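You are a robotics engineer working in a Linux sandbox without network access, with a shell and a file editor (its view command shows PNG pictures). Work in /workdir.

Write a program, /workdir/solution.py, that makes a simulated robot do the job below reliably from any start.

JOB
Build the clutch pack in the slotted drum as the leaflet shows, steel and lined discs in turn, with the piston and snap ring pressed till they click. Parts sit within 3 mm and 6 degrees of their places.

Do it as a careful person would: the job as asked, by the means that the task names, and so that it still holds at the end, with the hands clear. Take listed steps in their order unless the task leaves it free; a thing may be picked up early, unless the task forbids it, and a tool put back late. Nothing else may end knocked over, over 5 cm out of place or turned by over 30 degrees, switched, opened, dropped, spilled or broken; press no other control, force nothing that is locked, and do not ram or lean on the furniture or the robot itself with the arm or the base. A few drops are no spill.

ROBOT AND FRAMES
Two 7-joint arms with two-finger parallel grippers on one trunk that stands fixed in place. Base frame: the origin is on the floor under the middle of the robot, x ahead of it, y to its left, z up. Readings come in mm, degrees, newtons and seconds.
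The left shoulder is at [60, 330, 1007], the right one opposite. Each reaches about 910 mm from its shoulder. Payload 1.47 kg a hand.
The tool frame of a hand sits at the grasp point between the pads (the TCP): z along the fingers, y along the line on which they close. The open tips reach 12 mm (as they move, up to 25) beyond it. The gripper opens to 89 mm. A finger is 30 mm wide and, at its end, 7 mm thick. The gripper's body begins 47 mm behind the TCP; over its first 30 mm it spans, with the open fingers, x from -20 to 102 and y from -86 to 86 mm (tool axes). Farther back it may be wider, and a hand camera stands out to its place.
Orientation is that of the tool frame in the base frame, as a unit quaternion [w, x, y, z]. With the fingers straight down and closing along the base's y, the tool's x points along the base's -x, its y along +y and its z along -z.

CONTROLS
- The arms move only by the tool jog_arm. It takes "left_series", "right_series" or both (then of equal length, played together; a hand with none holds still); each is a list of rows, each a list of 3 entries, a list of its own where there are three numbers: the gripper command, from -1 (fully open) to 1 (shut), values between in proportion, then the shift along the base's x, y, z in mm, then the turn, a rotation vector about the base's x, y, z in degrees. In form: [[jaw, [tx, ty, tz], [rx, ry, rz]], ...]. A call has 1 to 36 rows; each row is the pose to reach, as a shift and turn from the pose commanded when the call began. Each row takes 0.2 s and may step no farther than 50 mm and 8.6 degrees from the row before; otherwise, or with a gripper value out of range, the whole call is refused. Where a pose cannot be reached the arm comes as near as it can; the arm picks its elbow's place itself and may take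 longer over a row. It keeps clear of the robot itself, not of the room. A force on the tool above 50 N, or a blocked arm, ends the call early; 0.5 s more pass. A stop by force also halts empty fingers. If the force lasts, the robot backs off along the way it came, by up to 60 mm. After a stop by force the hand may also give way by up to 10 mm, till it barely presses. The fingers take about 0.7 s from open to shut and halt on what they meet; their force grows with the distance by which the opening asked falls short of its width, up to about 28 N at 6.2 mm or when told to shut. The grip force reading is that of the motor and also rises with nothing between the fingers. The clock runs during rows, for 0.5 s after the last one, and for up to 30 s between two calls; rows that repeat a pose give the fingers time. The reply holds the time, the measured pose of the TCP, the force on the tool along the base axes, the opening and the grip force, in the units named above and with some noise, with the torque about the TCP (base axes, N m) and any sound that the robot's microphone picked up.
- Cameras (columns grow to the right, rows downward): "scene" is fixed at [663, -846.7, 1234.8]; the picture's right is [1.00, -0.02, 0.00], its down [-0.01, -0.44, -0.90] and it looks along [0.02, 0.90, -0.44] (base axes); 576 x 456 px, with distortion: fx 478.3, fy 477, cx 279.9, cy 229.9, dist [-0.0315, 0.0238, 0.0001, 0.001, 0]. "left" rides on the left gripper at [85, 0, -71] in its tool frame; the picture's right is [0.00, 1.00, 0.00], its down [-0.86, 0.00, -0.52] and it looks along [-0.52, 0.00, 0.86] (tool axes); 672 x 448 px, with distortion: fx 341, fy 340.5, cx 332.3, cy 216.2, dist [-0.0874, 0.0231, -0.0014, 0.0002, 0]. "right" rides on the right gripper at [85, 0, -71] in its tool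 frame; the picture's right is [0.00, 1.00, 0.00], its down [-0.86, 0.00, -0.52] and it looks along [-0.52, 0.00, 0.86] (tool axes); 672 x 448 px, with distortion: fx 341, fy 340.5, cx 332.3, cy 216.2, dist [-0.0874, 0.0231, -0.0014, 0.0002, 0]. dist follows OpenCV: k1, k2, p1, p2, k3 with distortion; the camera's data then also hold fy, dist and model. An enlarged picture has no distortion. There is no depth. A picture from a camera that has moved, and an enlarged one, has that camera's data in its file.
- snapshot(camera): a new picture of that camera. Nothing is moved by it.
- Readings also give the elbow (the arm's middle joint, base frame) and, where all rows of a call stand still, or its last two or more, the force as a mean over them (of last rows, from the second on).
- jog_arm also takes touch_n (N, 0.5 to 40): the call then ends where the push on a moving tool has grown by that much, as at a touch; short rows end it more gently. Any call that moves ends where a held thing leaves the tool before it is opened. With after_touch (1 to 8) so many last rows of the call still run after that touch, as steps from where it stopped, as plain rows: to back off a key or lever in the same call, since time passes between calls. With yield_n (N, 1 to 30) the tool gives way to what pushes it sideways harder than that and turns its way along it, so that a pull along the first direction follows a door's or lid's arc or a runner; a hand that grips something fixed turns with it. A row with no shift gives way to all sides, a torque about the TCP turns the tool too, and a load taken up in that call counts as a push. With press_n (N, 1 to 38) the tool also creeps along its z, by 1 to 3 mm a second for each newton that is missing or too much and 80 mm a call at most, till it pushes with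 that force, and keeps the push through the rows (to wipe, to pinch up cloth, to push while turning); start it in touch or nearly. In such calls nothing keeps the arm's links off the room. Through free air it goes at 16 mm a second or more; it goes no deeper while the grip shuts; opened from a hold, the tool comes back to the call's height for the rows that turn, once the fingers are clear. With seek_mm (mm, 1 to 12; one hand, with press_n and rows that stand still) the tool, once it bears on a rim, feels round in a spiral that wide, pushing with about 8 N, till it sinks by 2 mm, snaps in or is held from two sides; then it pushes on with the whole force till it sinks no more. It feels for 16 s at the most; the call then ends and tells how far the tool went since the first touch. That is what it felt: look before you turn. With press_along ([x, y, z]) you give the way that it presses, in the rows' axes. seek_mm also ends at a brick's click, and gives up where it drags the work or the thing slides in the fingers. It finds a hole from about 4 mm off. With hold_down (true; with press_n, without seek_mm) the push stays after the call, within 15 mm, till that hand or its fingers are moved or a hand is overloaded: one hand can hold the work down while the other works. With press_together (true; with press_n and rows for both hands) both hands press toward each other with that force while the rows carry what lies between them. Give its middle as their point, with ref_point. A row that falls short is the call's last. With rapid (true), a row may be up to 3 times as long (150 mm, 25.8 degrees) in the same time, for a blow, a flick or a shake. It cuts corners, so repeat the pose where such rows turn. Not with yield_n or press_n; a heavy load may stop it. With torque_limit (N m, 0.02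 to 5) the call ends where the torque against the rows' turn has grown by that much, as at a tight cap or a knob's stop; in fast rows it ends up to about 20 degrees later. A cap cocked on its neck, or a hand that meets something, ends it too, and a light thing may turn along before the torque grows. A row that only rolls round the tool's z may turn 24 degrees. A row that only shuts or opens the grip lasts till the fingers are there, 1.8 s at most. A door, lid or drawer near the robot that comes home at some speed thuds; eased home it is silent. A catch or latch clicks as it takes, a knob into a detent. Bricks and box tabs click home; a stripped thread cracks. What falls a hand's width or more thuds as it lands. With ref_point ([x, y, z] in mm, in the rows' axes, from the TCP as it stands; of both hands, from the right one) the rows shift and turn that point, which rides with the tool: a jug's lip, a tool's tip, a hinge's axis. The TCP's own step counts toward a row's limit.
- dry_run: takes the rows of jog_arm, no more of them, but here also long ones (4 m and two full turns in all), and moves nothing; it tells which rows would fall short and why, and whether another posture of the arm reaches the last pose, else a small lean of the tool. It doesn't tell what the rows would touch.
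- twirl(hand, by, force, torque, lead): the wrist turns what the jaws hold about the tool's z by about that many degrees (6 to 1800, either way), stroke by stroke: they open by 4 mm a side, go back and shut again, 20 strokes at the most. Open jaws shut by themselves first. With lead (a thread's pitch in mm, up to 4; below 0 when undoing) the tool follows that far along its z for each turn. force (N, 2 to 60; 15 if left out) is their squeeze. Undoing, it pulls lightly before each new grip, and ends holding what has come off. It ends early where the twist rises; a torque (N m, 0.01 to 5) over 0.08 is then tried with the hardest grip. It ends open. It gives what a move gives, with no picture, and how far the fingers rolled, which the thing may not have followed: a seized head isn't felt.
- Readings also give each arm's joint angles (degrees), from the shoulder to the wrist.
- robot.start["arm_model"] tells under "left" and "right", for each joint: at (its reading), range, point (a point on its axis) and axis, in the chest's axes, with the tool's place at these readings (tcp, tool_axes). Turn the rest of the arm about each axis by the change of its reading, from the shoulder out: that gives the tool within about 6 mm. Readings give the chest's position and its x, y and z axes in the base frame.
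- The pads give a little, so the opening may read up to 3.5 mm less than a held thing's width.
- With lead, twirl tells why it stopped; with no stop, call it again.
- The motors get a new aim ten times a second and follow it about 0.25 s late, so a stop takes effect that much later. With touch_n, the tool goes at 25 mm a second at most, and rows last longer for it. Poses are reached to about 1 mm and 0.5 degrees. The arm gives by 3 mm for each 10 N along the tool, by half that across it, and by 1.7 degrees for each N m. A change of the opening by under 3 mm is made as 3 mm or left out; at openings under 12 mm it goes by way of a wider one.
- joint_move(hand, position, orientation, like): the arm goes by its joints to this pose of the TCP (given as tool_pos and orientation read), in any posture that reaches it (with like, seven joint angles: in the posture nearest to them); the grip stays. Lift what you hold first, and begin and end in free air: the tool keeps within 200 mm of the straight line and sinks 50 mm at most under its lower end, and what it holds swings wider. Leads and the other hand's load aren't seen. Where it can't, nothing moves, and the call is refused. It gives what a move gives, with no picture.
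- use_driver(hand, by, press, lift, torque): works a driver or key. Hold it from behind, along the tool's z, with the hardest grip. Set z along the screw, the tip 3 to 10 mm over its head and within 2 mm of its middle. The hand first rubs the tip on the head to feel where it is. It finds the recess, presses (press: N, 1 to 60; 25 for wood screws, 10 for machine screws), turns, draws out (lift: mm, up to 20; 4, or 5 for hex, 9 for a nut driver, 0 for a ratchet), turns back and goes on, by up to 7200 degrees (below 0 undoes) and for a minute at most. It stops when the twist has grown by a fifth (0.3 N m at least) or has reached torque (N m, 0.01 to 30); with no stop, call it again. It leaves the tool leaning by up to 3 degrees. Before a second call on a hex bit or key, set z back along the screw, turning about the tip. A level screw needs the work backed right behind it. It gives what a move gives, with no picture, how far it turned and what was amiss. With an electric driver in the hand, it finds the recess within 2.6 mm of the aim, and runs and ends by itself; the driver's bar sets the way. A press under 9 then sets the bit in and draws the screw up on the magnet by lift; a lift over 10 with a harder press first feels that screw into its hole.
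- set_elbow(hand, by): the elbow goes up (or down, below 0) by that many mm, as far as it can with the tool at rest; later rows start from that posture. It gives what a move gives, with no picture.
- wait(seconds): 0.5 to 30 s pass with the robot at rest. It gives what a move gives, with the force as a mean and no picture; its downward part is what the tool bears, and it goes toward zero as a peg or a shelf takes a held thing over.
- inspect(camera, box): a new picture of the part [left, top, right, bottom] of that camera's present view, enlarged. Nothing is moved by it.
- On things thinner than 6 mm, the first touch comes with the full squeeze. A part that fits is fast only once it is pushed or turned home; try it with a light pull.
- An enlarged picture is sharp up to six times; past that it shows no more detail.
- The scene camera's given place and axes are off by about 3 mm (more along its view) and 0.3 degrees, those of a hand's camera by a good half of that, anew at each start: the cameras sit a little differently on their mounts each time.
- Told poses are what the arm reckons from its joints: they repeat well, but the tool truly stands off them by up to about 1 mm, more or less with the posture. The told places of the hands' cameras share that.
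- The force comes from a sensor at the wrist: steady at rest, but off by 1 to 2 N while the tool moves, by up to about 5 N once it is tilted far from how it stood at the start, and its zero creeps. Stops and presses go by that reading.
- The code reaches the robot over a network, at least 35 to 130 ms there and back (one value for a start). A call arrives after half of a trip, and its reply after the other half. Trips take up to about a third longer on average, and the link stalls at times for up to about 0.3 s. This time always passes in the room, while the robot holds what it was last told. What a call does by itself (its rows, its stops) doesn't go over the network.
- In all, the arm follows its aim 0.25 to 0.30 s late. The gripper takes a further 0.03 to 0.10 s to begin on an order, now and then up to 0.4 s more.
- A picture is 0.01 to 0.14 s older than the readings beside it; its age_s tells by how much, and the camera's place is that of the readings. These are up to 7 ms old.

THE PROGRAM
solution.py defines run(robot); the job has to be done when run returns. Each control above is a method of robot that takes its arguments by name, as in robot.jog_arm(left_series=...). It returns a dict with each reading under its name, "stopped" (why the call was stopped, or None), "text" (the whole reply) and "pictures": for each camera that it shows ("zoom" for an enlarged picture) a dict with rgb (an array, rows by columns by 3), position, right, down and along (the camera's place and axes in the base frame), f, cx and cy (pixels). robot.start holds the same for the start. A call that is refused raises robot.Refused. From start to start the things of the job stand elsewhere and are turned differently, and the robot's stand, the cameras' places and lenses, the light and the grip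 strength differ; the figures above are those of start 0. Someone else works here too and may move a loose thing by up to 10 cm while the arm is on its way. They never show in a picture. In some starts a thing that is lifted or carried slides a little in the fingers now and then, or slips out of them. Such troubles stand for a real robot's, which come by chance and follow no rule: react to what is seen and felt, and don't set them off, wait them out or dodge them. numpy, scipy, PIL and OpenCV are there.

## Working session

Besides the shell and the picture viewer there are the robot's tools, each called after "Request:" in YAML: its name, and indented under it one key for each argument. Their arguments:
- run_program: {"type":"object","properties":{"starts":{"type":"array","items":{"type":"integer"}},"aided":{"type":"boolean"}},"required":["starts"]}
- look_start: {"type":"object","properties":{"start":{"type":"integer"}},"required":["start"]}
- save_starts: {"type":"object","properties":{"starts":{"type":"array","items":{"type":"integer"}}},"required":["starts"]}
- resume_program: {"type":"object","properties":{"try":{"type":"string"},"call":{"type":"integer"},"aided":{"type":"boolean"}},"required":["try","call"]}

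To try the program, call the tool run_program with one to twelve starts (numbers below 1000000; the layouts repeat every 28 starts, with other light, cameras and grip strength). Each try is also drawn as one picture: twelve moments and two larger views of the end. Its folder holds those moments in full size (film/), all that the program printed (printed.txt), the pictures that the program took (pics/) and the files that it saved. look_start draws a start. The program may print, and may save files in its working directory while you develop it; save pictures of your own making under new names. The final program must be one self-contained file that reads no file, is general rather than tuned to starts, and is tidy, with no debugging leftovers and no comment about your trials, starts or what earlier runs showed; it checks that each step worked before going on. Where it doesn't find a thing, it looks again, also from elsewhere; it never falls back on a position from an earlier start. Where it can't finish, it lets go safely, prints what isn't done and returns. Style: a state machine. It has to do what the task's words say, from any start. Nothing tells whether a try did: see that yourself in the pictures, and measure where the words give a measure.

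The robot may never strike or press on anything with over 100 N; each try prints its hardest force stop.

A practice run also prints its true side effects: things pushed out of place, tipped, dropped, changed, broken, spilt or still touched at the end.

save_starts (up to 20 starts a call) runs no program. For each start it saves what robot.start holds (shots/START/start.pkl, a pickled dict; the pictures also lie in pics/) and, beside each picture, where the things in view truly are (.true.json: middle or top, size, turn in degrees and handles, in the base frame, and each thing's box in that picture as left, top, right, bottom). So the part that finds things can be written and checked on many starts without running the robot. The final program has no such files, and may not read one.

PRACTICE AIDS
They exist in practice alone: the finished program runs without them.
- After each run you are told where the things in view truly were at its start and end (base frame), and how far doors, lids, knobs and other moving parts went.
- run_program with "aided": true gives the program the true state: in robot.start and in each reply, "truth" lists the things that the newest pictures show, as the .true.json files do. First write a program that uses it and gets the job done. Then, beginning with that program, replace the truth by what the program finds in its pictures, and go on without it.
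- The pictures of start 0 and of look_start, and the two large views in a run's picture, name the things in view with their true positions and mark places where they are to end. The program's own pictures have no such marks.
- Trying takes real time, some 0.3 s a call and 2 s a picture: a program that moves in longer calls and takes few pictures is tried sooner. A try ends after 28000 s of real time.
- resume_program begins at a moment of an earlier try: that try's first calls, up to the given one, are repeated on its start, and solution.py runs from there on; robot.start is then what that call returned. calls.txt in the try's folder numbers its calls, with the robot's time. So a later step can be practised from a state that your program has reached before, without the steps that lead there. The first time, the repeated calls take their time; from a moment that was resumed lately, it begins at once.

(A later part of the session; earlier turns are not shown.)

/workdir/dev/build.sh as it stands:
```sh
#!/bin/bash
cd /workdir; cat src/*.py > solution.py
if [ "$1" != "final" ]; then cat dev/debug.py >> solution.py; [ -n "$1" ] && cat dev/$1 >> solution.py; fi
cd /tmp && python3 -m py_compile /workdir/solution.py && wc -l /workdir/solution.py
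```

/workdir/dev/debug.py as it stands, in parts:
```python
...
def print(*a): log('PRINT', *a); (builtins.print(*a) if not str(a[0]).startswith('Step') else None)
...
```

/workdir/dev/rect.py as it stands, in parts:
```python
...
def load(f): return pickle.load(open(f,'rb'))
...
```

```bash
cd /workdir && cat src/40_station.py src/50_planning.py; cat dev/yaws.py
```

```text
# ---------------------------------------------------------------------------------------------
# The station: the drum with its kit trays. Its frame sits in the middle of the drum's rim, with
# x away from the robot.
# ---------------------------------------------------------------------------------------------
BENCH_HEIGHT = 750.0
BENCH_TOP, TRAY_TOP, RAIL_TOP = -77.0, -72.5, -65.0
SLOT_HALF, SLOT_FLOOR = 8.4, -34.0
TRAYS = [(-58, 280, 121.5, 188), (-58, -280, 121.5, 188), (-154.5, 0, 36, 76)]
RAIL_PAIRS = [(x, y, 16 if (x, y) == (10, -410) else 26, 42)     # middle, half gap, half length
              for x in (-125, 10) for y in (-410, -280, -150, 150, 280, 410)]
RAIL_PAIRS += [(-155, 38, 17, 28), (-155, -42, 9, 18)]
BLOCKS = np.array([(*tray, TRAY_TOP) for tray in TRAYS] + [(0, 0, 41, 73, RAIL_TOP)]
                  + [(x + side * gap, y, 2.5, half, RAIL_TOP)
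                     for x, y, gap, half in RAIL_PAIRS for side in (-1, 1)])
KIT = Kind("trays", np.vstack([chain([(x + i * a, y + j * b, TRAY_TOP) for i, j in
                                      ((-1, -1), (1, -1), (1, 1), (-1, 1), (-1, -1))], step=8)
                               for x, y, a, b in TRAYS]),
           [(0, 300, -200, -100)], (), (), GREY, period=180)
SEAT_TOPS = [-30.0, -33.0, -29.0] + [-27.6 + 2.4 * k for k in range(8)] + [-6.8, 4.0, -4.8]


class Station:
    def __init__(self, drum, views):
        frame = drum.spun(90)
        trays = fit(KIT, frame, views, (5, 3, 1.5, 0.8), free="xyw")
        self.frame = Pose(frame.c, trays.R) if apart(trays.c, frame.c) < 4 else frame
        self.drum = Thing(DRUM, drum)
        self.stack = []         # what is in the drum, in the drum's frame
        self.spurned = []       # poses of the tool in which a grasp has failed

    def clearance(self, points, things=()):
        """Least distance of points from the bench, the trays, the drum, the stack and things."""
        p = self.frame.local(points)
        low, high = p.min(0), p.max(0)
        nearest = low[2] - BENCH_TOP
        near = np.all(np.abs(BLOCKS[:, :2] - (low + high)[:2] / 2)
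                      < BLOCKS[:, 2:4] + (high - low)[:2] / 2 + 10, 1)
        deep = p[p[:, 2] < RAIL_TOP + 10]
        if len(deep) and near.any():
            blocks = BLOCKS[near, None]
            gaps = np.dstack([np.abs(deep[:, :2] - blocks[..., :2]) - blocks[..., 2:4],
                              deep[:, 2] - blocks[..., 4]])
            nearest = min(nearest, np.min(np.linalg.norm(np.maximum(gaps, 0), axis=2)
                                          + np.minimum(gaps.max(2), 0)))
        p = self.drum.pose.local(points)
        radius = np.hypot(p[:, 0], p[:, 1])
        near = (radius < DRUM.radius + 10) & (p[:, 2] < 10)
        if near.any():
            p, radius = p[near], radius[near]
            in_slot = np.min([SLOT_HALF - radius * sin(np.abs(wrap(heading(p), 60))),
                              p[:, 2] - SLOT_FLOOR, radius - 20], 0)
            nearest = min(nearest, np.maximum(self.drum.distance(points[near]), in_slot).min(),
                          *[thing.distance(p).min() for thing in self.stack[-6:]])
        middle = points.mean(0)
        for thing in things:
            if apart(thing.pose.c, middle) < 130:
                nearest = min(nearest, thing.distance(points).min())
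        return float(nearest)

    def settle(self, thing):
        """Lifts a thing that was measured a little too low out of what it lies on."""
        under = thing.pose.world(ring(0.9 * thing.kind.radius, 36, -thing.kind.height))
        thing.pose = thing.pose.raised(np.clip(-self.clearance(under), 0, 3))

    def lies_bare(self, thing):
        """Whether it is the snap ring with no rail under it, too low to be pinched and carried."""
        rim = self.frame.local(thing.pose.world(ring(thing.kind.radius, 12)))
        return thing.kind is SNAP and rim[:, 2].max() < RAIL_TOP - 1

    def holds(self, pose):
        """Whether a pose lies in the drum or on it."""
        return apart(pose.c, self.frame.c) < DRUM.radius

    def hover(self, kind):
        """Height of a part's top face at which it passes over the drum."""
        return self.frame.c[2] + HOVER + max(kind.height, 10)

    def seat(self):
        """Where the next part goes."""
        step = len(self.stack)
        return self.drum.pose.raised(SEAT_TOPS[step]).spun(LEAFLET_ORDER[step].phase)

    def seats(self, thing):
        """Whether the next part lies on its seat."""
        off = self.seat().inverse() @ thing.pose
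        turned = thing.kind.keyed and abs(wrap(off.yaw, thing.kind.period)) > 4
        highest = 6.0 if thing.kind in (PISTON, SNAP) else 2.2     # these still have to click
        return np.hypot(*off.c[:2]) < 2.6 and off.c[2] < highest and off.tilt < 4.5 and not turned

    def contents(self):
        return [Thing(thing.kind, self.drum.pose @ thing.pose) for thing in self.stack]

    def follow_drum(self, views, part):
        """Finds the drum anew, as it has some play in its nest. Gives its place."""
        screens = [part, *self.contents()]
        seen = refine(DRUM, self.drum.pose, views, screens, "xyw")
        for angle in (-4, 4) if len(views) > 1 else ():
            other = refine(DRUM, seen.pose.spun(angle), views, screens, "xyw")
            seen = other if other.score > seen.score + 0.02 else seen
        if seen.score > 0.35 and apart(seen.pose.c, self.drum.pose.c) < 2.5:
            self.drum.pose = seen.pose
        return self.drum.pose.c

    def free_places(self, kind, things):
        """Where a part could be set down: on free rails, and the piston also on a level disc."""
        bases = [(self.frame.world([x, y, RAIL_TOP]), None)
                 for x, y, gap, _ in RAIL_PAIRS if 0.45 < gap / kind.radius < 0.7]
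        bases += [(disc.pose.c, disc) for disc in things
                  if kind is PISTON and disc.kind is STEEL and disc.pose.tilt < 3]
        return [Pose(base + kind.height * UP, self.drum.pose.spun(kind.phase).R)
                for base, under in bases
                if all(t is under or apart(base, t.pose.c) > kind.radius + t.kind.radius + 10
                       for t in things)]


def lies_on(upper, lower):
    rim = lower.pose.world(np.vstack([ring(r, 72, top) for r0, r1, _, top in lower.kind.solids
                                      for r in (r0 + 1, r1 - 1)]))
    return upper.hides(rim, upper.pose.c + 2000 * UP).sum() > 2


# ---------------------------------------------------------------------------------------------
# Planning: every choice has a cost, which is infinite where it can't be done
# ---------------------------------------------------------------------------------------------
HOVER = 14.0        # of a carried part or the finger tips over the drum's rim
AWKWARD = 7.5       # cost of a grasp from which a detour is considered


@dataclass(frozen=True, eq=False)
class Grasp:
    side: str
    tool: Pose          # in the part's frame
    meeting: int        # opening at which the fingers meet the part
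    coming: int         # openings to ask for
    holding: int
    leaving: int
    cost: float

    def shape(self):
        return hand_points(self.meeting, max(self.holding - self.meeting, 0))

    def depth(self):
        """How far the fingers reach under the part's top face."""
        return -self.tool.world(self.shape())[:, 2].min()


def stretch(side, place, axes):
    """Distance from the shoulder to the wrist."""
    x, y, z = np.einsum("...i,...ij->j...", SHOULDERS[side] - place, axes)
    return np.hypot(z + WRIST_TO_TCP, np.hypot(x, y) - WRIST_OFFSET)


def reach_costs(side, frame, turns, tool, top, spare=0.0):
    """Costs of a tool pose, given in a frame, for turns of that frame; also lifted to a height."""
    spins = frame.R @ spin(turns)
    place, axes = frame.c + spins @ tool.c, spins @ tool.R
    lifted = place + UP * (top - frame.c[2])
    longest = np.maximum(stretch(side, place, axes), stretch(side, lifted, axes))
    direction = heading(axes[..., 0])
    twist = direction - heading(place - SHOULDERS[side])
    costs = (np.maximum(longest - FULL_STRETCH + 15, 0) / 15) ** 2 + (twist / 70) ** 2
    usable = ((longest < FULL_STRETCH - spare) & (np.abs(direction) < 89 - spare)
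              & (axes[:, 2, 2] < -cos(50)))
    return np.where(usable, costs, np.inf)


def room_cost(clearance):
    return 3 * np.exp(-clearance / 0.8) if clearance > 0.25 else np.inf


def with_low_corners_at(x, z, lean, opening):
    """The tool's pose, leaning towards x, with the low corners of its finger tips at x and z."""
    axes = tool_axes(0, lean)
    return Pose(np.array([x, 0, z]) - axes @ [-PAD_HALF, 0, tip_reach(opening)], axes)


def bore_grasps(kind, side, lean):
    """Grasps with a finger in the bore, and the turns about it at which the fingers find a hold.

    The other finger spreads against the opposite side, or it pinches the band from outside.
    """
    slope = max(np.tan(np.radians(lean)), 1e-6)
    deepest = 9 * cos(lean) + 7.5 * sin(lean) - 2.4     # keeps the pads' backing off the part
    for depth in np.arange(2.0, deepest):
        near, far = -depth * slope, min(2 * PAD_HALF * cos(lean), depth / slope)
        half, far_depth = (far - near) / 2, depth - 2 * PAD_HALF * sin(lean)
        turns, across = np.arange(0, 360, 10), np.sqrt(kind.bore ** 2 - half ** 2)
        wedge = half / kind.bore / slope
        if kind is LINED:                       # two teeth bear on the finger
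            turns, across = np.arange(15, 360, 30), 25.2
            cost = 0.8 * max(5.5 - depth, 0) ** 2 + 0.6 * max(12 - half, 0)
        elif far_depth >= 2:                    # both corners of the finger bear
            cost = 0.5 * max(5.5 - far_depth, 0) ** 2
        elif far_depth < -1.5 and wedge < 0.9:  # the sloping tip bears, and wedges the part off
            cost = 0.9 * max(5.5 - depth, 0) ** 2 + 2 * wedge ** 2 + 0.3 * max(depth - 7, 0)
        else:
            continue
        if kind is not SNAP and depth > 2:      # the ring is too thin to stay on spread fingers
            meeting = round(2 * (across - PAD_THICK))
            tool = with_low_corners_at(-half - near, -depth, lean, meeting)
            yield Grasp(side, tool, meeting, meeting - 6, meeting + 8, meeting - 5,
                        cost + 0.04 * lean), turns
        outside = -kind.outline[:, 0].min()
        meeting = round(outside - across)
        tool = with_low_corners_at(-half - near, -depth, lean, meeting)
        for sign in (1, -1):
            usable = (np.abs(wrap(sign * turns - 50)) < 75 if kind is SNAP  # the gap stays in view
                      else (turns % 60 == 30) | (kind is LINED))            # on a lug
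            yield Grasp(side, tool.shifted([0, sign * (outside + across) / 2, 0]), meeting,
                        meeting + 9, 0, meeting + 9,
                        0.4 * cost + 0.04 * lean + 6 * (kind is not SNAP)), turns[usable]


def pinch_grasps(kind, side, lean):
    radius, bottom, top = kind.boss
    meeting = round(2 * radius)
    leaving = meeting + (2 if kind is SPRING else 5)
    for inset in (PAD_HALF * cos(lean), 10.0, 6.5):
        for depth in np.arange(3.0, -bottom + 4):
            length = min(depth - inset * np.tan(np.radians(lean)), -bottom) + top
            if length > 2:
                cost = 16 / length - 0.05 * inset + 0.06 * lean
                tool = with_low_corners_at(-inset, -depth, lean, meeting)
                yield (Grasp(side, tool, meeting, meeting + 8, 0, leaving, cost),
                       np.arange(0, 360, 10))


def corner_grasps(way, kind, side, lean):
    """Pinches by the fingers' corners on a flat ring's band, on the side that faces a heading."""
    turns = np.arange(0, 360, 10)
    for sign in (1, -1) if lean > 35 else ():
        spots = turns + 90 * sign
        tool = with_low_corners_at(-9, -1, lean, 7).shifted([0, sign * (kind.bore + 2.2), 0])
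        usable = (np.abs(wrap(spots - way)) < 60) & (np.abs(wrap(spots)) > 35)      # off the gap
        yield Grasp(side, tool, 7, 16, 0, 16, 4 - lean / 10), turns[usable]


def plan_release(station, kind, grasp, held, seat, things, earlier=None, spare=0.0):
    """Cost, and pose of the tool, of the best way to let a held part go on or just over a seat."""
    greatest_drop = 0 if kind in TALL else 36 if kind is SPRING else 20
    turns = np.arange(0, 360, kind.period or 10)
    costs = reach_costs(grasp.side, seat, turns, held.inverse(), station.hover(kind), spare)
    if earlier is not None:
        costs += 5 * (np.abs(wrap(turns - (seat.inverse() @ earlier @ held).yaw)) > 5)
    points = np.vstack([grasp.shape(), hand_points(grasp.leaving - 1)])
    least, best = np.inf, None
    for k in np.argsort(costs):
        tool, drop = seat.spun(turns[k]) @ held.inverse(), 0.0
        while drop <= greatest_drop and costs[k] + 0.15 * drop < least:
            room = station.clearance(tool.raised(drop).world(points), things)
            cost = costs[k] + 0.15 * drop + room_cost(room)
            if cost < least:
                least, best = cost, tool.raised(drop)
            drop += max(1.0 + drop // 8, np.floor(-room))
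    return least, best


def plan_grasp(station, thing, seat, things, sides=tuple(SHOULDERS)):
    """The best grasp with which a hand can take a part and put it on a seat, or None."""
    kind, options = thing.kind, []
    period, top = kind.period or 10, station.hover(kind)
    grasps = bore_grasps if kind.bore else pinch_grasps
    if station.lies_bare(thing):
        if station.holds(seat):
            return None
        grasps = partial(corner_grasps, heading(thing.pose.local(seat.c)))
    for side, lean in product(sides, range(0, 42, 3)):
        for grasp, turns in grasps(kind, side, lean):
            taking = grasp.cost + reach_costs(side, thing.pose, turns, grasp.tool, top)
            putting = reach_costs(side, seat, np.arange(0, 360, 5), grasp.tool, top)
            putting = putting.reshape(-1, int(period) // 5).min(0)[turns % int(period) // 5]
            options += [(a + b, a, angle, grasp) for a, b, angle in zip(taking, putting, turns)
                        if a + b < np.inf]
    least, best, releases = np.inf, None, {}
    for bound, cost, angle, grasp in sorted(options, key=lambda option: option[0]):
        key = grasp, angle % period
        if bound >= least:
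            break
        if cost + releases.get(key, 0) >= least:
            continue
        tool = Pose(np.zeros(3), spin(angle)) @ grasp.tool
        at = thing.pose @ tool
        coming, meeting = at.world(hand_points(grasp.coming)), at.world(grasp.shape())
        cost += room_cost(min(station.clearance(np.vstack([coming, meeting]), things),
                              thing.distance(coming).min() + 0.8))
        cost += 4 * sum(apart(old.c, at.c) < 30 and turn_size(old, at) < 14
                        for old in station.spurned)
        if cost < least and key not in releases:
            releases[key] = plan_release(station, kind, grasp, tool.inverse(), seat, things,
                                         spare=5.0)[0]
        if cost + releases.get(key, 0) < least:
            least = cost + releases[key]
            best = replace(grasp, tool=tool, cost=least)
    return best


def plan_move(station, thing, things, detour):
    """Seat and grasp for the part that is due: the drum, or first a place where it lies better.

    Without detour, such a place is chosen only if there is no grasp at all for the drum.
    """
    if station.lies_bare(thing):
        return plan_aside(station, thing, things)
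    seat = station.seat()
    grasp = plan_grasp(station, thing, seat, things)
    best, least = (seat, grasp), grasp.cost if grasp else np.inf
    if least < AWKWARD or grasp and not detour:
        return best
    for place in station.free_places(thing.kind, things):
        onward = plan_grasp(station, Thing(thing.kind, place), seat, things)
        grasp = onward and onward.cost + 2 < least and plan_grasp(station, thing, place, things)
        if grasp and max(grasp.cost, onward.cost) + 2 < least:
            best, least = (place, grasp), max(grasp.cost, onward.cost) + 2
    return best


def plan_aside(station, thing, things):
    """Seat and grasp with which a thing gets out of the way, or off a bare top."""
    taken = things if station.lies_bare(thing) else [thing, *things]
    places = station.free_places(thing.kind, taken)
    for place in sorted(places, key=lambda place: apart(place.c, thing.pose.c)):
        if grasp := plan_grasp(station, thing, place, things):
            return place, grasp
    return None, None


def plan_touch(station, thing):
    """Hand and tool pose that set both finger tips on a thing in the drum, astride the post."""
    radius, z = thing.kind.tread
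    opening, turns = round(2 * radius), np.arange(0, 360, 10)
    if thing.kind is SNAP:
        turns = turns[np.abs(wrap(turns + 90, 180)) > 25]       # clear of the gap
    least, best = np.inf, {}
    for side, lean in product(SHOULDERS, range(15, 42, 3)):
        tool = with_low_corners_at(0, z, lean, opening)
        costs = 0.05 * lean + reach_costs(side, thing.pose, turns, tool, station.hover(thing.kind))
        for angle, cost in zip(turns, costs):
            if cost < least:
                at = thing.pose.spun(angle) @ tool
                cost += room_cost(station.clearance(at.raised(1).world(hand_points(opening))))
                if cost < least:
                    least, best = cost, {side: at}
    return best


def plan_ring_press(station):
    """Poses of both hands, leaning apart, with a corner of their shut fingers on the snap ring.

    The ring tips up unless it is pushed at both ends of a diameter; that one misses its gap.
    """
    poses = {}
    for side, sign in (("left", 1), ("right", -1)):
        axes = station.frame.R @ turn([-20 * sign, 0, 0]) @ tool_axes(0, 35)
        corner = min(hand_points(0) @ axes.T, key=lambda point: point[2])
        poses[side] = Pose(station.seat().world(41.5 * sign * spin(152)[:, 0]) - corner, axes)
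    return poses


import glob,re,sys,numpy as np
np.set_printoptions(precision=0,suppress=True,linewidth=200)
P={'hub':(30,15),'lined':(30,0),'snap':(360,0),'steel':(60,0),'thrust':(30,15)}
wrap=lambda a,p:(a+p/2)%p-p/2
D={}
for f in sum([sorted(glob.glob(f'/workdir/runs/{r}_*/log.txt')) for r in sys.argv[1:]],[]):
    for l in open(f):
        m=re.match(r'    (\w+).* y(\S+) s[\d.]+ TRUE.* y(\S+) err.*lean',l)
        if m: k=m[1]
        if m and k in P: D.setdefault((k,'exam err'),[]).append(wrap(float(m[2])-P[k][1]-float(m[3]),P[k][0]))
        m=re.match(r'    held .* yaw (\S+) TRUE.* y(\S+) err',l)
        if m and k in P: held=wrap(float(m[1])-P[k][1]-float(m[2]),P[k][0])
        m=re.match(r'    seen (\w+).* y(\S+) s[\d.]+ .*TRUE.* y(\S+) err',l)
        if m and m[1] in P:
            p,ph=P[m[1]]
            D.setdefault((m[1],'held err'),[]).append(held)
            D.setdefault((m[1],'seen err'),[]).append(wrap(float(m[2])-ph-float(m[3]),p)); D.setdefault((m[1],'true'),[]).append(wrap(float(m[3])+90,p))
for k,v in sorted(D.items()): print(k,len(v),f'mean {np.mean(v):.1f} sd {np.std(v):.1f} max {np.abs(v).max():.1f}',np.array(v) if k[0]=='hub' and k[1]!='exam err' else '')
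```

```bash
cd /workdir && cat src/30_vision.py src/35_finding.py
```

```text
# ---------------------------------------------------------------------------------------------
# Vision
# ---------------------------------------------------------------------------------------------
def tone_of(picture):
    """Logarithms of a picture's colours, with the grain smoothed away."""
    return cv2.GaussianBlur(np.log(np.asarray(picture["rgb"], np.float32) + 14), (0, 0), 0.8)


def colour_cast(pictures):
    """The tint of the pictures' bright parts, which are the trays."""
    tones = np.vstack([tone_of(picture)[::4, ::4].reshape(-1, 3) for picture in pictures])
    low, high = np.percentile(tones[:, 1], (78, 94))
    bright = np.median(tones[(tones[:, 1] >= low) & (tones[:, 1] <= high)], 0)
    return bright - bright[1]


class View:
    """An enlarged (undistorted) picture with its camera, and the fingers that stand in it."""

    def __init__(self, picture, tool, opening, offset=(0, 0, 0), cast=(0, 0, 0)):
        self.rgb = np.asarray(picture["rgb"])
        self.f, self.middle = picture["f"], np.array([picture["cx"], picture["cy"]])
        self.axes = np.array([picture[key] for key in ("right", "down", "along")], float)
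        self.eye = np.array(picture["position"], float) + tool.R @ offset
        self.tone = tone_of(picture)
        self.white = np.percentile(self.tone[::4, ::4, 1], 92) + np.array(cast)
        self.tool = tool
        self.free = np.zeros(self.rgb.shape[:2], np.uint8)
        self.free[3:-3, 3:-3] = 1
        for block in finger_blocks(opening):
            grown = block + 1.2 * np.sign(block - block.mean(0))
            hull = cv2.convexHull(np.round(self.pixels(tool.world(grown))).astype(np.int32))
            cv2.fillConvexPoly(self.free, hull, 0)

    def pixels(self, points):
        p = (points - self.eye) @ self.axes.T
        return self.middle + self.f * p[..., :2] / np.maximum(p[..., 2:], 1.0)

    def scale(self, point):
        """Pixels to the millimetre at a point."""
        return self.f / max((point - self.eye) @ self.axes[2], 1.0)

    def onto_level(self, pixels, z):
        rays = np.column_stack([(pixels - self.middle) / self.f, np.ones(len(pixels))]) @ self.axes
        return self.eye + rays * (z - self.eye[2]) / np.minimum(rays[:, 2:], -0.05)

    def sample(self, pixels, picture=None):
        pixels = pixels.astype(np.float32)
        picture = self.tone if picture is None else picture
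        return cv2.remap(picture, pixels[..., 0], pixels[..., 1], cv2.INTER_LINEAR)

    def shows(self, points):
        return self.sample(self.pixels(points)[None], self.free)[0] > 0

    def edges_across(self, points, tangents, reach):
        """Edges met on lines across an outline, within reach (mm) of its points.

        Gives the edges' offsets (mm) and strengths (0 to 1), and for each point the direction in
        space whose motion changes the offset.
        """
        scale = self.scale(points.mean(0))
        pixels = self.pixels(points)
        along = unit(self.pixels(points + 0.1 * tangents) - pixels)
        across = np.column_stack([along[:, 1], -along[:, 0]])
        steps = np.arange(-np.ceil(reach * scale) - 2, np.ceil(reach * scale) + 3)
        line = pixels[:, None] + across[:, None] * steps[:, None]
        side = along[:, None] * np.clip(0.45 * scale, 0.8, 2.0)
        tone = (self.sample(line - side) + self.sample(line) + self.sample(line + side)) / 3
        slope = np.linalg.norm(tone[:, 2:] - tone[:, :-2], axis=2)
        before, here, after = slope[:, :-2], slope[:, 1:-1], slope[:, 2:]
        peak = (here >= before) & (here > after)
        fine = 0.5 * (after - before) / np.maximum(2 * here - before - after, 1e-6)
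        offsets = (steps[2:-2] + np.clip(fine, -0.5, 0.5)) / scale
        strengths = peak * here ** 2 / (here ** 2 + 0.11 ** 2)
        p = (points - self.eye) @ self.axes.T
        sway = np.column_stack([across, -(across * p[:, :2]).sum(1) / p[:, 2]])
        return offsets, strengths, (sway * self.f / p[:, 2:] / scale) @ self.axes


def visible_edges(kind, pose, view, screens=()):
    """Points and tangents of the outline that a view should show, and which of them tell yaw."""
    rows = kind.outline
    eye = pose.local(view.eye)
    outward = np.column_stack([rows[:, 4], -rows[:, 3], np.zeros(len(rows))])
    facing = (outward * unit(eye - rows[:, :3])).sum(1)
    feet = rows[rows[:, 6] * facing * view.scale(pose.c) > 2.0].copy()
    feet[:, 2] -= feet[:, 6]
    rows = np.vstack([rows, feet])
    points, tangents = pose.world(rows[:, :3]), rows[:, 3:6] @ pose.R.T
    seen = view.shows(points) & ~Thing(kind, pose).hides(points, view.eye, -0.8)
    seen &= np.abs((tangents * unit(view.eye - points)).sum(1)) < 0.97
    for screen in screens:
        seen &= ~screen.hides(points, view.eye, 0.8)
    return points[seen], tangents[seen], rows[seen, 7] > 0


def best_step(offsets, strengths, jacobian, widths, stiffness):
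    """The step that lays an outline on the edges near it, narrowing what counts as near."""
    step = np.zeros(jacobian.shape[1])
    for width in widths:
        pull = strengths * np.exp(-0.5 * ((offsets - (jacobian @ step)[:, None]) / width) ** 2)
        total = pull.sum(1)
        aim = (pull * offsets).sum(1) / (total + 1e-9)
        weighted = jacobian * (total / (total + 0.25))[:, None]
        step = np.linalg.solve(weighted.T @ jacobian + np.diag(stiffness), weighted.T @ aim)
    return step


def agreement(kind, pose, views, screens=(), telling_only=False):
    """Share of the outline that lies on edges, and how many of its points are in view."""
    hits = [np.zeros(0)]
    for view in views:
        points, tangents, telling = visible_edges(kind, pose, view, screens)
        if telling_only:
            points, tangents = points[telling], tangents[telling]
        if len(points):
            width = max(0.3, 0.8 / view.scale(pose.c))
            offsets, strengths, _ = view.edges_across(points, tangents, 2 * width)
            hits.append((strengths * np.exp(-0.5 * (offsets / width) ** 2)).max(1))
    hits = np.concatenate(hits)
    return float(hits.sum() / (len(hits) + 10)), len(hits)


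def fit(kind, pose, views, widths, screens=(), free="xyztw", round_only=False):
    """Moves a pose till its outline lies on the pictures' edges.

    free names what may change: x, y, z, t(ilt) and w (yaw). With round_only the edges that tell
    the yaw are left out.
    """
    stiffness = np.array([0.05 if key in free else 1e9 for key in "xyzttw"])
    if round_only or not kind.keyed:
        stiffness[5] = 1e9
    for width in widths:
        reach = 2.5 * width + 0.3
        found = []
        for view in views:
            points, tangents, telling = visible_edges(kind, pose, view, screens)
            if round_only:
                points, tangents = points[~telling], tangents[~telling]
            if len(points) > 10:
                offsets, strengths, sway = view.edges_across(points, tangents, reach)
                best = np.argsort(-strengths * np.exp(-0.1 * (offsets / width) ** 2), 1)[:, :3]
                turning = np.cross(points - pose.c, sway) @ pose.R / kind.radius
                found.append((np.take_along_axis(offsets, best, 1),
                              np.take_along_axis(strengths, best, 1), np.hstack([sway, turning])))
        if not found:
            break
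        offsets, strengths, jacobian = (np.vstack(column) for column in zip(*found))
        step = best_step(offsets, strengths, jacobian, width * np.linspace(1, 0.7, 4),
                         stiffness + 0.3 * width ** 2)
        pose = Pose(pose.c + step[:3], pose.R @ turn(np.degrees(step[3:] / kind.radius)))
    return pose


def best_yaw(kind, pose, views, screens=()):
    """The pose turned about its own axis to where lugs, teeth or gap show."""
    if not kind.keyed:
        return pose
    if kind is SNAP:
        angles = np.arange(0, 360, 2.0)
        points = pose.world(ring(41.2, len(angles)))
        votes = np.zeros(len(angles))
        for view in views:
            seen = view.shows(points) & ~np.any([s.hides(points, view.eye, 1) for s in screens], 0)
            tone = view.sample(view.pixels(points)[None])[0]
            yellow = tone[:, :2].mean(1) - tone[:, 2]
            if seen.sum() > 30:
                votes += seen * np.clip(np.median(yellow[seen]) - yellow - 0.2, -0.2, 0.3)
        gap = sum(np.roll(votes, k) for k in range(-5, 6))
        return pose.spun(angles[np.argmax(gap)])
    angles = np.arange(0, kind.period, 2.0) - kind.period / 2
    scores = [agreement(kind, pose.spun(a), views, screens, True)[0] for a in angles]
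    return pose.spun(angles[np.argmax(scores)])


def turned_to_coils(pose, view):
    """The spring pack's pose, turned to where its twelve green coils show between its plates."""
    angles = np.arange(360.0)
    points = pose.world(np.array([ring(r, len(angles), -6.0) for r in (27.5, 28.3, 29.1)]))
    red, green, blue = np.moveaxis(view.sample(view.pixels(points)) - view.white, -1, 0)
    facing = np.maximum(cos(angles - heading(pose.local(view.eye))) - 0.4, 0)
    votes = facing * np.clip(green - np.maximum(red, blue) - 0.1, 0, 0.3).max(0)
    wave = np.array([cos(12 * angles), sin(12 * angles)]) @ votes
    return pose.spun(heading(wave) / 12) if np.linalg.norm(wave) > 0.3 else pose


COARSE, FINE = (2.5, 1.6, 1.0, 0.6), (0.8, 0.5, 0.3, 0.2)


def refine(kind, pose, views, screens=(), free="xyztw"):
    """A close fit from a pose that is good to about a millimetre and a few degrees."""
    pose = fit(kind, pose, views, (1.2,) + FINE, screens, free)
    return Thing(kind, pose, agreement(kind, pose, views, screens)[0])


def reorient(thing, views, screens=()):
    """The same thing, also tried at other yaws."""
    turned = refine(thing.kind, best_yaw(thing.kind, thing.pose, views, screens), views, screens)
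    return turned if turned.score > thing.score + 0.01 else thing


def locate(kind, pose, views, screens=()):
    """A close fit from a rough place, whatever the tilt and yaw."""
    free = "xyzw" if kind is DRUM else "xyztw"
    ray = unit(np.mean([unit(view.eye - pose.c) for view in views], 0))
    starts = [pose.shifted(ray * depth) for depth in (0, -7, 7)]
    if "t" in free:
        starts += [Pose(pose.c, turn(tilt) @ pose.level().R) for tilt in ring(13, 6)]
    fits = [fit(kind, start, views, COARSE, screens, free, True) for start in starts]
    fits.sort(key=lambda p: -round_agreement(kind, p, views, screens))
    best = None
    for k, rough in enumerate(fits[:3]):
        if any(angle_between(rough.R[:, 2], other.R[:, 2]) < 2 for other in fits[:k]):
            continue
        thing = refine(kind, best_yaw(kind, rough, views, screens), views, screens, free)
        if best is None or thing.score > best.score:
            best = thing
    return best


def round_agreement(kind, pose, views, screens):
    """Share of the outline that lies on edges, without the parts that depend on the yaw."""
    share, count = agreement(kind, pose, views, screens)
    if not kind.period:
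        return share
    telling, told = agreement(kind, pose, views, screens, True)
    return (share * (count + 10) - telling * (told + 10)) / (count - told + 10)


def camera_offset(view, opening):
    """Where the camera truly sits against its told place (tool axes), and how well that fits."""
    rows = finger_outline(opening)
    points, tangents = view.tool.world(rows[:, :3]), rows[:, 3:6] @ view.tool.R.T
    light = view.tone.mean(2, keepdims=True).repeat(3, 2)
    black = np.median(light[view.free == 0])
    silhouette = np.clip(light, black + 0.35, black + 0.85)
    plain = cv2.GaussianBlur(view.rgb.astype(np.float32) / 70, (0, 0), 0.8)
    shift = np.zeros(3)
    for width in (3, 2, 1.2, 0.6, 0.4, 0.3, 0.2):
        view.tone = silhouette if width > 0.5 else plain
        edges = view.edges_across(points + shift, tangents, 2.5 * width + 0.3)
        shift += best_step(*edges, width * np.linspace(1, 0.7, 4), np.full(3, 0.05))
    strengths = view.edges_across(points + shift, tangents, 0.5)[1]
    return -shift @ view.tool.R, float(strengths.max(1).mean())


GLARE = np.log(250 + 14)        # tone at which a colour is washed out


def coloured_like(kind, tones):
    """Which tones (0 for a picture's brightest parts) have the colour of the kind's top face."""
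    red, green, blue = np.moveaxis(tones, -1, 0)
    colours = np.stack([green, red - green, green - blue], -1)
    return np.all((colours > kind.colour[0]) & (colours < kind.colour[1]), -1)


def colour_share(thing, views, screens=()):
    """Share of the top face, as far as it is in view, that has the right colour.

    The spring pack and the hub shine from some sides, so one view is enough for them.
    """
    points = thing.pose.world(np.vstack([ring(r, 90) for r in np.linspace(*thing.kind.face, 3)]))
    right = [np.arange(10) < 5]
    for view in views:
        seen = view.shows(points) & ~np.any([s.hides(points, view.eye, 1) for s in screens], 0)
        tones = view.sample(view.pixels(points)[None])[0][seen]
        right.append(coloured_like(thing.kind, tones[tones[:, 0] < GLARE] - view.white))
    singly = [hits.sum() / (len(hits) + 60) for hits in right if thing.kind in (SPRING, HUB)]
    return float(max([np.mean(np.concatenate(right)), *singly]))


def convincing(thing, views, screens, least_score):
    return thing.score > least_score and colour_share(thing, views, screens) > 0.4


def circle_peaks(view, kind, z):
    """Places, with their scores, where a view laid flat at a height shows the kind's circles."""
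    rows, columns = view.free.shape
    corners = view.onto_level(np.array([[0, 0], [columns, 0], [0, rows], [columns, rows]]), z)
    low = np.maximum(corners.min(0), view.eye - 400)[:2]
    high = np.minimum(corners.max(0), view.eye + 400)[:2]
    x, y = np.meshgrid(np.arange(low[0], high[0]), np.arange(low[1], high[1]))
    pixels = view.pixels(np.dstack([x, y, np.full(x.shape, z)]))
    tone = view.sample(pixels)
    seen = cv2.erode(view.sample(pixels, view.free), np.ones((5, 5), np.uint8))
    dx, dy = (cv2.Sobel(tone, cv2.CV_32F, *order) / 4 for order in ((1, 0), (0, 1)))
    weight = seen / ((dx * dx + dy * dy).sum(2) + 0.15 ** 2)
    ways = (dx * dx - dy * dy).sum(2) * weight, 2 * (dx * dy).sum(2) * weight

    reach = int(max(kind.circles)) + 5
    u, v = np.meshgrid(*[np.arange(-reach, reach + 1.0)] * 2)
    radius, twice = np.hypot(u, v), 2 * np.arctan2(v, u)
    rings = sum(np.exp(-0.5 * ((radius - r) / (0.8 + 0.02 * r)) ** 2) / r for r in kind.circles)
    score = sum(cv2.filter2D(way, -1, rings * wave / rings.sum(), borderType=cv2.BORDER_CONSTANT)
                for way, wave in zip(ways, (np.cos(twice), np.sin(twice))))
    face = np.abs(radius - np.mean(kind.face)) < np.ptp(kind.face) / 2 + 0.5
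    right = np.float32(seen * coloured_like(kind, tone - view.white))
    score *= np.sqrt(np.abs(cv2.filter2D(right, -1, face / face.sum())))
    peaks = (score == cv2.dilate(score, np.ones((15, 15), np.uint8))) & (score > 0.1)
    return [(s, np.array([a, b, z])) for s, a, b in zip(score[peaks], x[peaks], y[peaks])]


def likely_places(views, kind, z, count):
    """The best places at which the views show a kind's circles at about a height."""
    peaks, places = [peak for view in views for peak in circle_peaks(view, kind, z)], []
    for _, place in sorted(peaks, key=lambda peak: -peak[0]):
        if all(apart(place, other.c) > 10 for other in places):
            places.append(Pose(place))
    return places[:count]


def nearest_views(views, point):
    views = [view for view in views if view.shows(point + ring(25, 6)).any()]
    return sorted(views, key=lambda view: apart(view.eye, point))


def coincide(a, b):
    return apart(a.pose.c, b.pose.c) < 9 and abs(a.pose.c[2] - b.pose.c[2]) < 9


def clash(a, b):
    """Whether two things claim much of the same room."""
    return coincide(a, b) or any(np.mean(other.distance(one.core()) < -0.5) > 0.35
                                 for one, other in ((a, b), (b, a)))


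def find_things(views, wanted, bench, known=(), faint=None):
    """The things besides the known ones that the views show, as many of a kind as wanted.

    If none of the kind named as faint is found, a poor fit of it counts too.
    """
    guesses = [Thing(kind, place) for kind, count in wanted.items()
               for place in likely_places(views, kind, bench + kind.rest, 7 + 2 * count)]
    found = []

    def has_room(thing, conflict):
        return (sum(t.kind is thing.kind for t in found) < wanted[thing.kind]
                and not any(conflict(thing, other) for other in [*known, *found]))

    def take_those_that_fit(candidates, least_score):
        fits = []
        for guess in (guess for guess in candidates if has_room(guess, coincide)):
            near = nearest_views(views, guess.pose.c)
            screens = [t for t in [*known, *found] if apart(t.pose.c, guess.pose.c) < 110]
            thing = locate(guess.kind, guess.pose, near, screens)
            # Views from afar disagree by a millimetre or two, so each one is judged by itself
            thing.score = np.mean([refine(thing.kind, thing.pose, [view], screens, "xy").score
                                   for view in near[:2]])
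            if thing.score > least_score and (share := colour_share(thing, near, screens)) > 0.45:
                fits.append((thing.score + 0.2 * share + 0.1 * len(thing.kind.solids), thing))
        for _, thing in sorted(fits, key=lambda pair: -pair[0]):
            if has_room(thing, clash):
                found.append(thing)

    take_those_that_fit(guesses, 0.6)
    take_those_that_fit(guesses, 0.4)
    if all(thing.kind is not faint for thing in found):
        take_those_that_fit([guess for guess in guesses if guess.kind is faint], 0.28)
    return found
```

```bash
cd /workdir && python3 - <<'E'
import json,glob
for s in sorted(glob.glob('shots/*'),key=lambda d:int(d.split('/')[1]))[:30]:
    for f in glob.glob(s+'/pics/*scene*.true.json'):
        T=json.load(open(f)); T=T if isinstance(T,list) else T.get('things',T)
        print(s,[(t['name'][:6],round(t['yaw'])) for t in T if t['name'][:6] in('return','needle','slotte','apply ')])
E
cat dev/pv.py; python3 dev/yaws.py 062
```

```text
shots/0 [('return', -91), ('needle', -90), ('apply ', -125)]
shots/1 [('return', -90), ('needle', -90), ('apply ', 151), ('slotte', -90)]
shots/2 [('return', -93), ('needle', -90), ('apply ', -41), ('slotte', -90)]
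shots/3 [('return', -91), ('needle', -90), ('apply ', 135), ('slotte', -90)]
shots/4 [('return', -90), ('needle', -90), ('apply ', 13), ('slotte', -90)]
shots/5 [('return', -94), ('needle', -90), ('apply ', -159), ('slotte', -90)]
shots/6 [('return', -90), ('needle', -90), ('apply ', 149), ('slotte', -90)]
shots/7 [('return', -87), ('needle', -90), ('apply ', 26)]
shots/8 [('return', -91), ('needle', -90), ('apply ', 91)]
shots/9 [('return', -90), ('needle', -90), ('apply ', -160)]
shots/10 [('return', -93), ('needle', -89), ('apply ', 91)]
shots/11 [('return', -88), ('needle', -88), ('apply ', 169)]
shots/12 [('return', -94), ('needle', -90), ('apply ', -65)]
shots/13 [('return', -90), ('needle', -90), ('apply ', -164), ('slotte', -90)]
import sys,cv2,numpy as np
run=sys.argv[1]; ims=[]
for n in sys.argv[2:]:
    im=cv2.imread(f'/workdir/runs/{run}/pics/{int(n):03d}_zoom.png'); h=380
    im=(255*(im/255.)**0.8).astype(np.uint8)
    s=min(h/im.shape[0],460/im.shape[1]); im=cv2.resize(im,None,fx=s,fy=s,interpolation=cv2.INTER_AREA)
    o=np.zeros((h,460,3),np.uint8); o[:im.shape[0],:im.shape[1]]=im; cv2.putText(o,n,(5,25),0,.9,(0,0,255),2); ims.append(o)
while len(ims)%3: ims.append(0*ims[0])
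cv2.imwrite('/workdir/tmp/m.png',np.vstack([np.hstack(ims[i:i+3]) for i in range(0,len(ims),3)]))
('hub', 'exam err') 21 mean 0.2 sd 0.7 max 2.0 
('hub', 'held err') 12 mean 0.2 sd 0.4 max 1.0 [-0. -0. -0. -0.  0.  0.  0.  1.  0.  0.  1. -0.]
('hub', 'seen err') 12 mean 0.0 sd 0.3 max 0.4 [-0.  0. -0.  0. -0.  0.  0. -0. -0.  0.  0. -0.]
('hub', 'true') 12 mean 0.1 sd 1.6 max 4.0 [ 1.  0. -2.  4.  1. -1.  0. -1. -2.  0.  0.  1.]
('lined', 'exam err') 48 mean 0.1 sd 0.3 max 0.9 
('lined', 'held err') 48 mean -0.0 sd 0.3 max 0.6 
('lined', 'seen err') 48 mean 0.0 sd 0.3 max 0.6 
('lined', 'true') 48 mean 0.2 sd 0.5 max 2.0 
('snap', 'exam err') 15 mean 0.3 sd 0.4 max 1.1 
('snap', 'held err') 13 mean 0.2 sd 0.3 max 0.9 
('snap', 'seen err') 13 mean 0.3 sd 0.4 max 0.9 
('snap', 'true') 13 mean -0.1 sd 1.6 max 4.0 
('steel', 'exam err') 51 mean -0.2 sd 1.2 max 6.1 
('steel', 'held err') 48 mean 0.2 sd 0.3 max 0.7 
('steel', 'seen err') 48 mean 0.0 sd 0.3 max 1.0 
('steel', 'true') 48 mean 0.0 sd 0.2 max 1.0 
('thrust', 'exam err') 13 mean 0.1 sd 0.1 max 0.4 
('thrust', 'held err') 12 mean 0.0 sd 0.5 max 1.3 
('thrust', 'seen err') 12 mean 0.0 sd 0.5 max 1.2 
('thrust', 'true') 12 mean 1.6 sd 1.2 max 3.0 
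```

```bash
cd /workdir && grep -h "seen spring\|seen thrust" runs/0[45]*_start*/log.txt runs/06*_start*/log.txt 2>/dev/null | python3 -c "
import sys,re,numpy as np
D={'spring':[],'thrust':[]}
for l in sys.stdin:
    m=re.match(r'    seen (\w+).* y(\S+) s[\d.]+ .*TRUE.* y(\S+) err',l)
    if m: D[m[1]].append(float(m[3])+90)
w=lambda a,p:(np.array(a)+p/2)%p-p/2
print(w(D['spring'],360).astype(int).tolist()); print(w(D['thrust'],30).astype(int).tolist())
"; cat dev/coil2.py; sed -n 75,175p runs/063_start427/calls.txt | awk '{printf "%s:%s ", $1,$4}'
```

```text
[-1, 0, -5, 1, 0, -5, -1, 1, 0, 0, 6, 3, 0, 0, -5, -8, 8, -2, -7, -9, -1, -1, -4, -1, 4, -7, 0, 1, -1, -1, -2, 0, -1, 1, -1, 1, -8, 0, -4, -7, -1, 1, -8, 0, 1, 0, 2, 0, 1, 0, -1, 1, 0, 0, 1, 1, -3, -2, 3, -1, -2, 4, 1, 1]
[-2, -3, 2, 2, 3, -2, 1, 2, 2, 3, 2, -1, -2, 2, -4, -2, 2, 3, 3, 1, -3, -2, 2, 2, 2, -3, 2, 2, 2, 3, 2, 2, -2, -3, 3, 2, 0, 2, 3, 2, 2, 2, 2, 2, 3, -2, 2, 2, -2, -3, 2, 2, 2, -2, 2, 2, 3, 2, 2, 2, 1, 2, 2, 1]
exec(open('/workdir/dev/off.py').read())
ims=[]
for run, call, name in (('050_start140',129,'carry'),('050_start140',131,'lower'),('046_start117',131,'lower'),('046_start121',169,'lower'),('050_start146',132,'lower'),('050_start153',130,'lower')):
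    S = pickle.load(open(f'/workdir/runs/{run}/states.pkl', 'rb'))
    vs = sorted(int(os.path.basename(f)[1:5]) for f in glob.glob(f'/workdir/runs/{run}/v*.pkl'))
    j = ls(run, call, name); n = max(v for v in vs if v <= call); v = lv(run, n)
    pose = j.hand.pose @ j.held
    e = pose.local(v.eye); print(run, e, np.degrees(np.arctan2(np.hypot(*e[:2])-29.6, e[2])))
    im = (255*(v.rgb/255.)**0.5).astype(np.uint8)
    u,w = v.pixels(pose.c).astype(int); r=int(36*v.scale(pose.c))
    ims.append(np.ascontiguousarray(im[max(w-r,0):w+r, max(u-r,0):u+r]))
save(ims, cols=3, h=500)
75:jog_arm 76:jog_arm 77:jog_arm 78:jog_arm 79:jog_arm 80:jog_arm 81:jog_arm 82:jog_arm 83:jog_arm 84:jog_arm 85:jog_arm 86:jog_arm 87:jog_arm 88:jog_arm 89:jog_arm 90:jog_arm 91:jog_arm 92:inspect 93:jog_arm 94:inspect 95:jog_arm 96:jog_arm 97:jog_arm 98:jog_arm 99:jog_arm 100:jog_arm 101:jog_arm 102:jog_arm 103:jog_arm 104:jog_arm 105:jog_arm 106:jog_arm 107:jog_arm 108:jog_arm 109:jog_arm 110:jog_arm 111:jog_arm 112:jog_arm 113:jog_arm 114:jog_arm 115:jog_arm 116:jog_arm 117:jog_arm 118:jog_arm 119:jog_arm 120:inspect 121:jog_arm 122:inspect 123:jog_arm 124:jog_arm 125:inspect 126:jog_arm 127:jog_arm 128:jog_arm 129:jog_arm 130:inspect 131:jog_arm 132:inspect 133:jog_arm 134:jog_arm 135:jog_arm 136:jog_arm 137:jog_arm 138:jog_arm 139:jog_arm 140:jog_arm 141:jog_arm 142:jog_arm 143:jog_arm 144:jog_arm 145:jog_arm 146:jog_arm 147:jog_arm 148:jog_arm 149:jog_arm 150:inspect 151:jog_arm 152:inspect 153:jog_arm 154:inspect 155:jog_arm 156:inspect 157:jog_arm 158:jog_arm 159:inspect 160:jog_arm 161:jog_arm 162:jog_arm 163:jog_arm 164:inspect 165:jog_arm 166:inspect 167:jog_arm 168:jog_arm 169:jog_arm 170:jog_arm 171:jog_arm 172:jog_arm 173:jog_arm 174:jog_arm 175:jog_arm 
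```

```bash
cd /workdir && cp solution.py /tmp/final_063.py && bash dev/build.sh
```

```text
1843 /workdir/solution.py
```

Request:
run_program:
  starts: [426,427]
  aided: true

```text
start 426: the program ran to its end; ended at 918 s after 678 calls; force stops 0; side effects: none; picture: runs/064_start426/film.png
truly, at the start (base frame, mm): return spring pack middle [590.0, -12.0, 766.0], turned -90.0 degrees; needle thrust race middle [590.0, -92.0, 764.0], turned -90.0 degrees; lugged steel disc middle [619.0, 101.0, 763.0], turned -58.0 degrees; lined disc middle [620.0, -200.0, 763.0], turned -87.0 degrees; lugged steel disc middle [774.0, 86.0, 761.0], turned -68.0 degrees; lined disc middle [755.0, -200.0, 763.0], turned -95.0 degrees; lugged steel disc middle [622.0, 226.0, 763.0], turned -51.0 degrees; lined disc middle [613.0, -338.0, 763.0], turned -86.0 degrees; lugged steel disc middle [755.0, 230.0, 763.0], turned -62.0 degrees; lined disc middle [754.0, -339.0, 763.0], turned -87.0 degrees; thick backing disc middle [628.0, 372.0, 764.0], turned -58.0 degrees; splined hub middle [746.0, -447.0, 778.0], turned -140.0 degrees; apply piston middle [627.0, 277.0, 772.0], turned 148.0 degrees; snap ring middle [619.0, -468.0, 763.0], turned -84.0 degrees; slotted drum middle [745.0, -50.0, 791.0], turned -90.0 degrees
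truly, at the end (base frame, mm): return spring pack middle [744.0, -50.0, 789.0], turned -92.0 degrees; needle thrust race middle [745.0, -50.0, 796.0], turned -148.0 degrees; lugged steel disc middle [745.0, -49.0, 803.0], turned -90.0 degrees; lined disc middle [745.0, -49.0, 805.0], turned -90.0 degrees; lugged steel disc middle [745.0, -50.0, 798.0], turned -30.0 degrees; lined disc middle [745.0, -49.0, 801.0], turned -90.0 degrees; lugged steel disc middle [745.0, -50.0, 813.0], turned -90.0 degrees; lined disc middle [745.0, -50.0, 815.0], turned -60.0 degrees; lugged steel disc middle [745.0, -49.0, 808.0], turned -90.0 degrees; lined disc middle [745.0, -49.0, 810.0], turned -60.0 degrees; thick backing disc middle [745.0, -50.0, 818.0], turned -90.0 degrees; splined hub middle [744.0, -50.0, 814.0], turned -120.0 degrees; apply piston middle [745.0, -50.0, 788.0], turned 128.0 degrees; snap ring middle [745.0, -49.0, 822.0], turned -90.0 degrees
The clutch pack is built.

start 427: the program ran to its end; ended at 906 s after 684 calls; force stops 0; side effects: none; picture: runs/064_start427/film.png
truly, at the start (base frame, mm): return spring pack middle [595.0, -14.0, 766.0], turned -87.0 degrees; needle thrust race middle [590.0, -92.0, 764.0], turned -90.0 degrees; lugged steel disc middle [620.0, 100.0, 763.0], turned -58.0 degrees; lined disc middle [620.0, -200.0, 763.0], turned -87.0 degrees; lugged steel disc middle [755.0, 100.0, 763.0], turned -65.0 degrees; lined disc middle [758.0, -203.0, 763.0], turned -98.0 degrees; lugged steel disc middle [620.0, 230.0, 763.0], turned -54.0 degrees; lined disc middle [625.0, -339.0, 763.0], turned -84.0 degrees; lugged steel disc middle [755.0, 230.0, 763.0], turned -62.0 degrees; lined disc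 middle [755.0, -330.0, 763.0], turned -87.0 degrees; thick backing disc middle [636.0, 380.0, 763.0], turned -63.0 degrees; splined hub middle [691.0, -267.0, 770.0], turned 134.0 degrees; apply piston middle [588.0, 112.0, 773.0], turned 26.0 degrees; snap ring middle [620.0, -454.0, 763.0], turned -97.0 degrees
truly, at the end (base frame, mm): return spring pack middle [745.0, -50.0, 789.0], turned -94.0 degrees; needle thrust race middle [745.0, -50.0, 796.0], turned -149.0 degrees; lugged steel disc middle [745.0, -51.0, 808.0], turned -90.0 degrees; lined disc middle [745.0, -51.0, 805.0], turned -90.0 degrees; lugged steel disc middle [745.0, -51.0, 798.0], turned -92.0 degrees; lined disc middle [744.0, -50.0, 801.0], turned -92.0 degrees; lugged steel disc middle [745.0, -51.0, 813.0], turned -90.0 degrees; lined disc middle [745.0, -51.0, 815.0], turned -60.0 degrees; lugged steel disc middle [745.0, -50.0, 803.0], turned -92.0 degrees; lined disc middle [745.0, -51.0, 810.0], turned -60.0 degrees; thick backing disc middle [745.0, -51.0, 818.0], turned -90.0 degrees; splined hub middle [745.0, -50.0, 814.0], turned 150.0 degrees; apply piston middle [745.0, -51.0, 788.0], turned 15.0 degrees; snap ring middle [745.0, -50.0, 822.0], turned -92.0 degrees
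The clutch pack is built.
```

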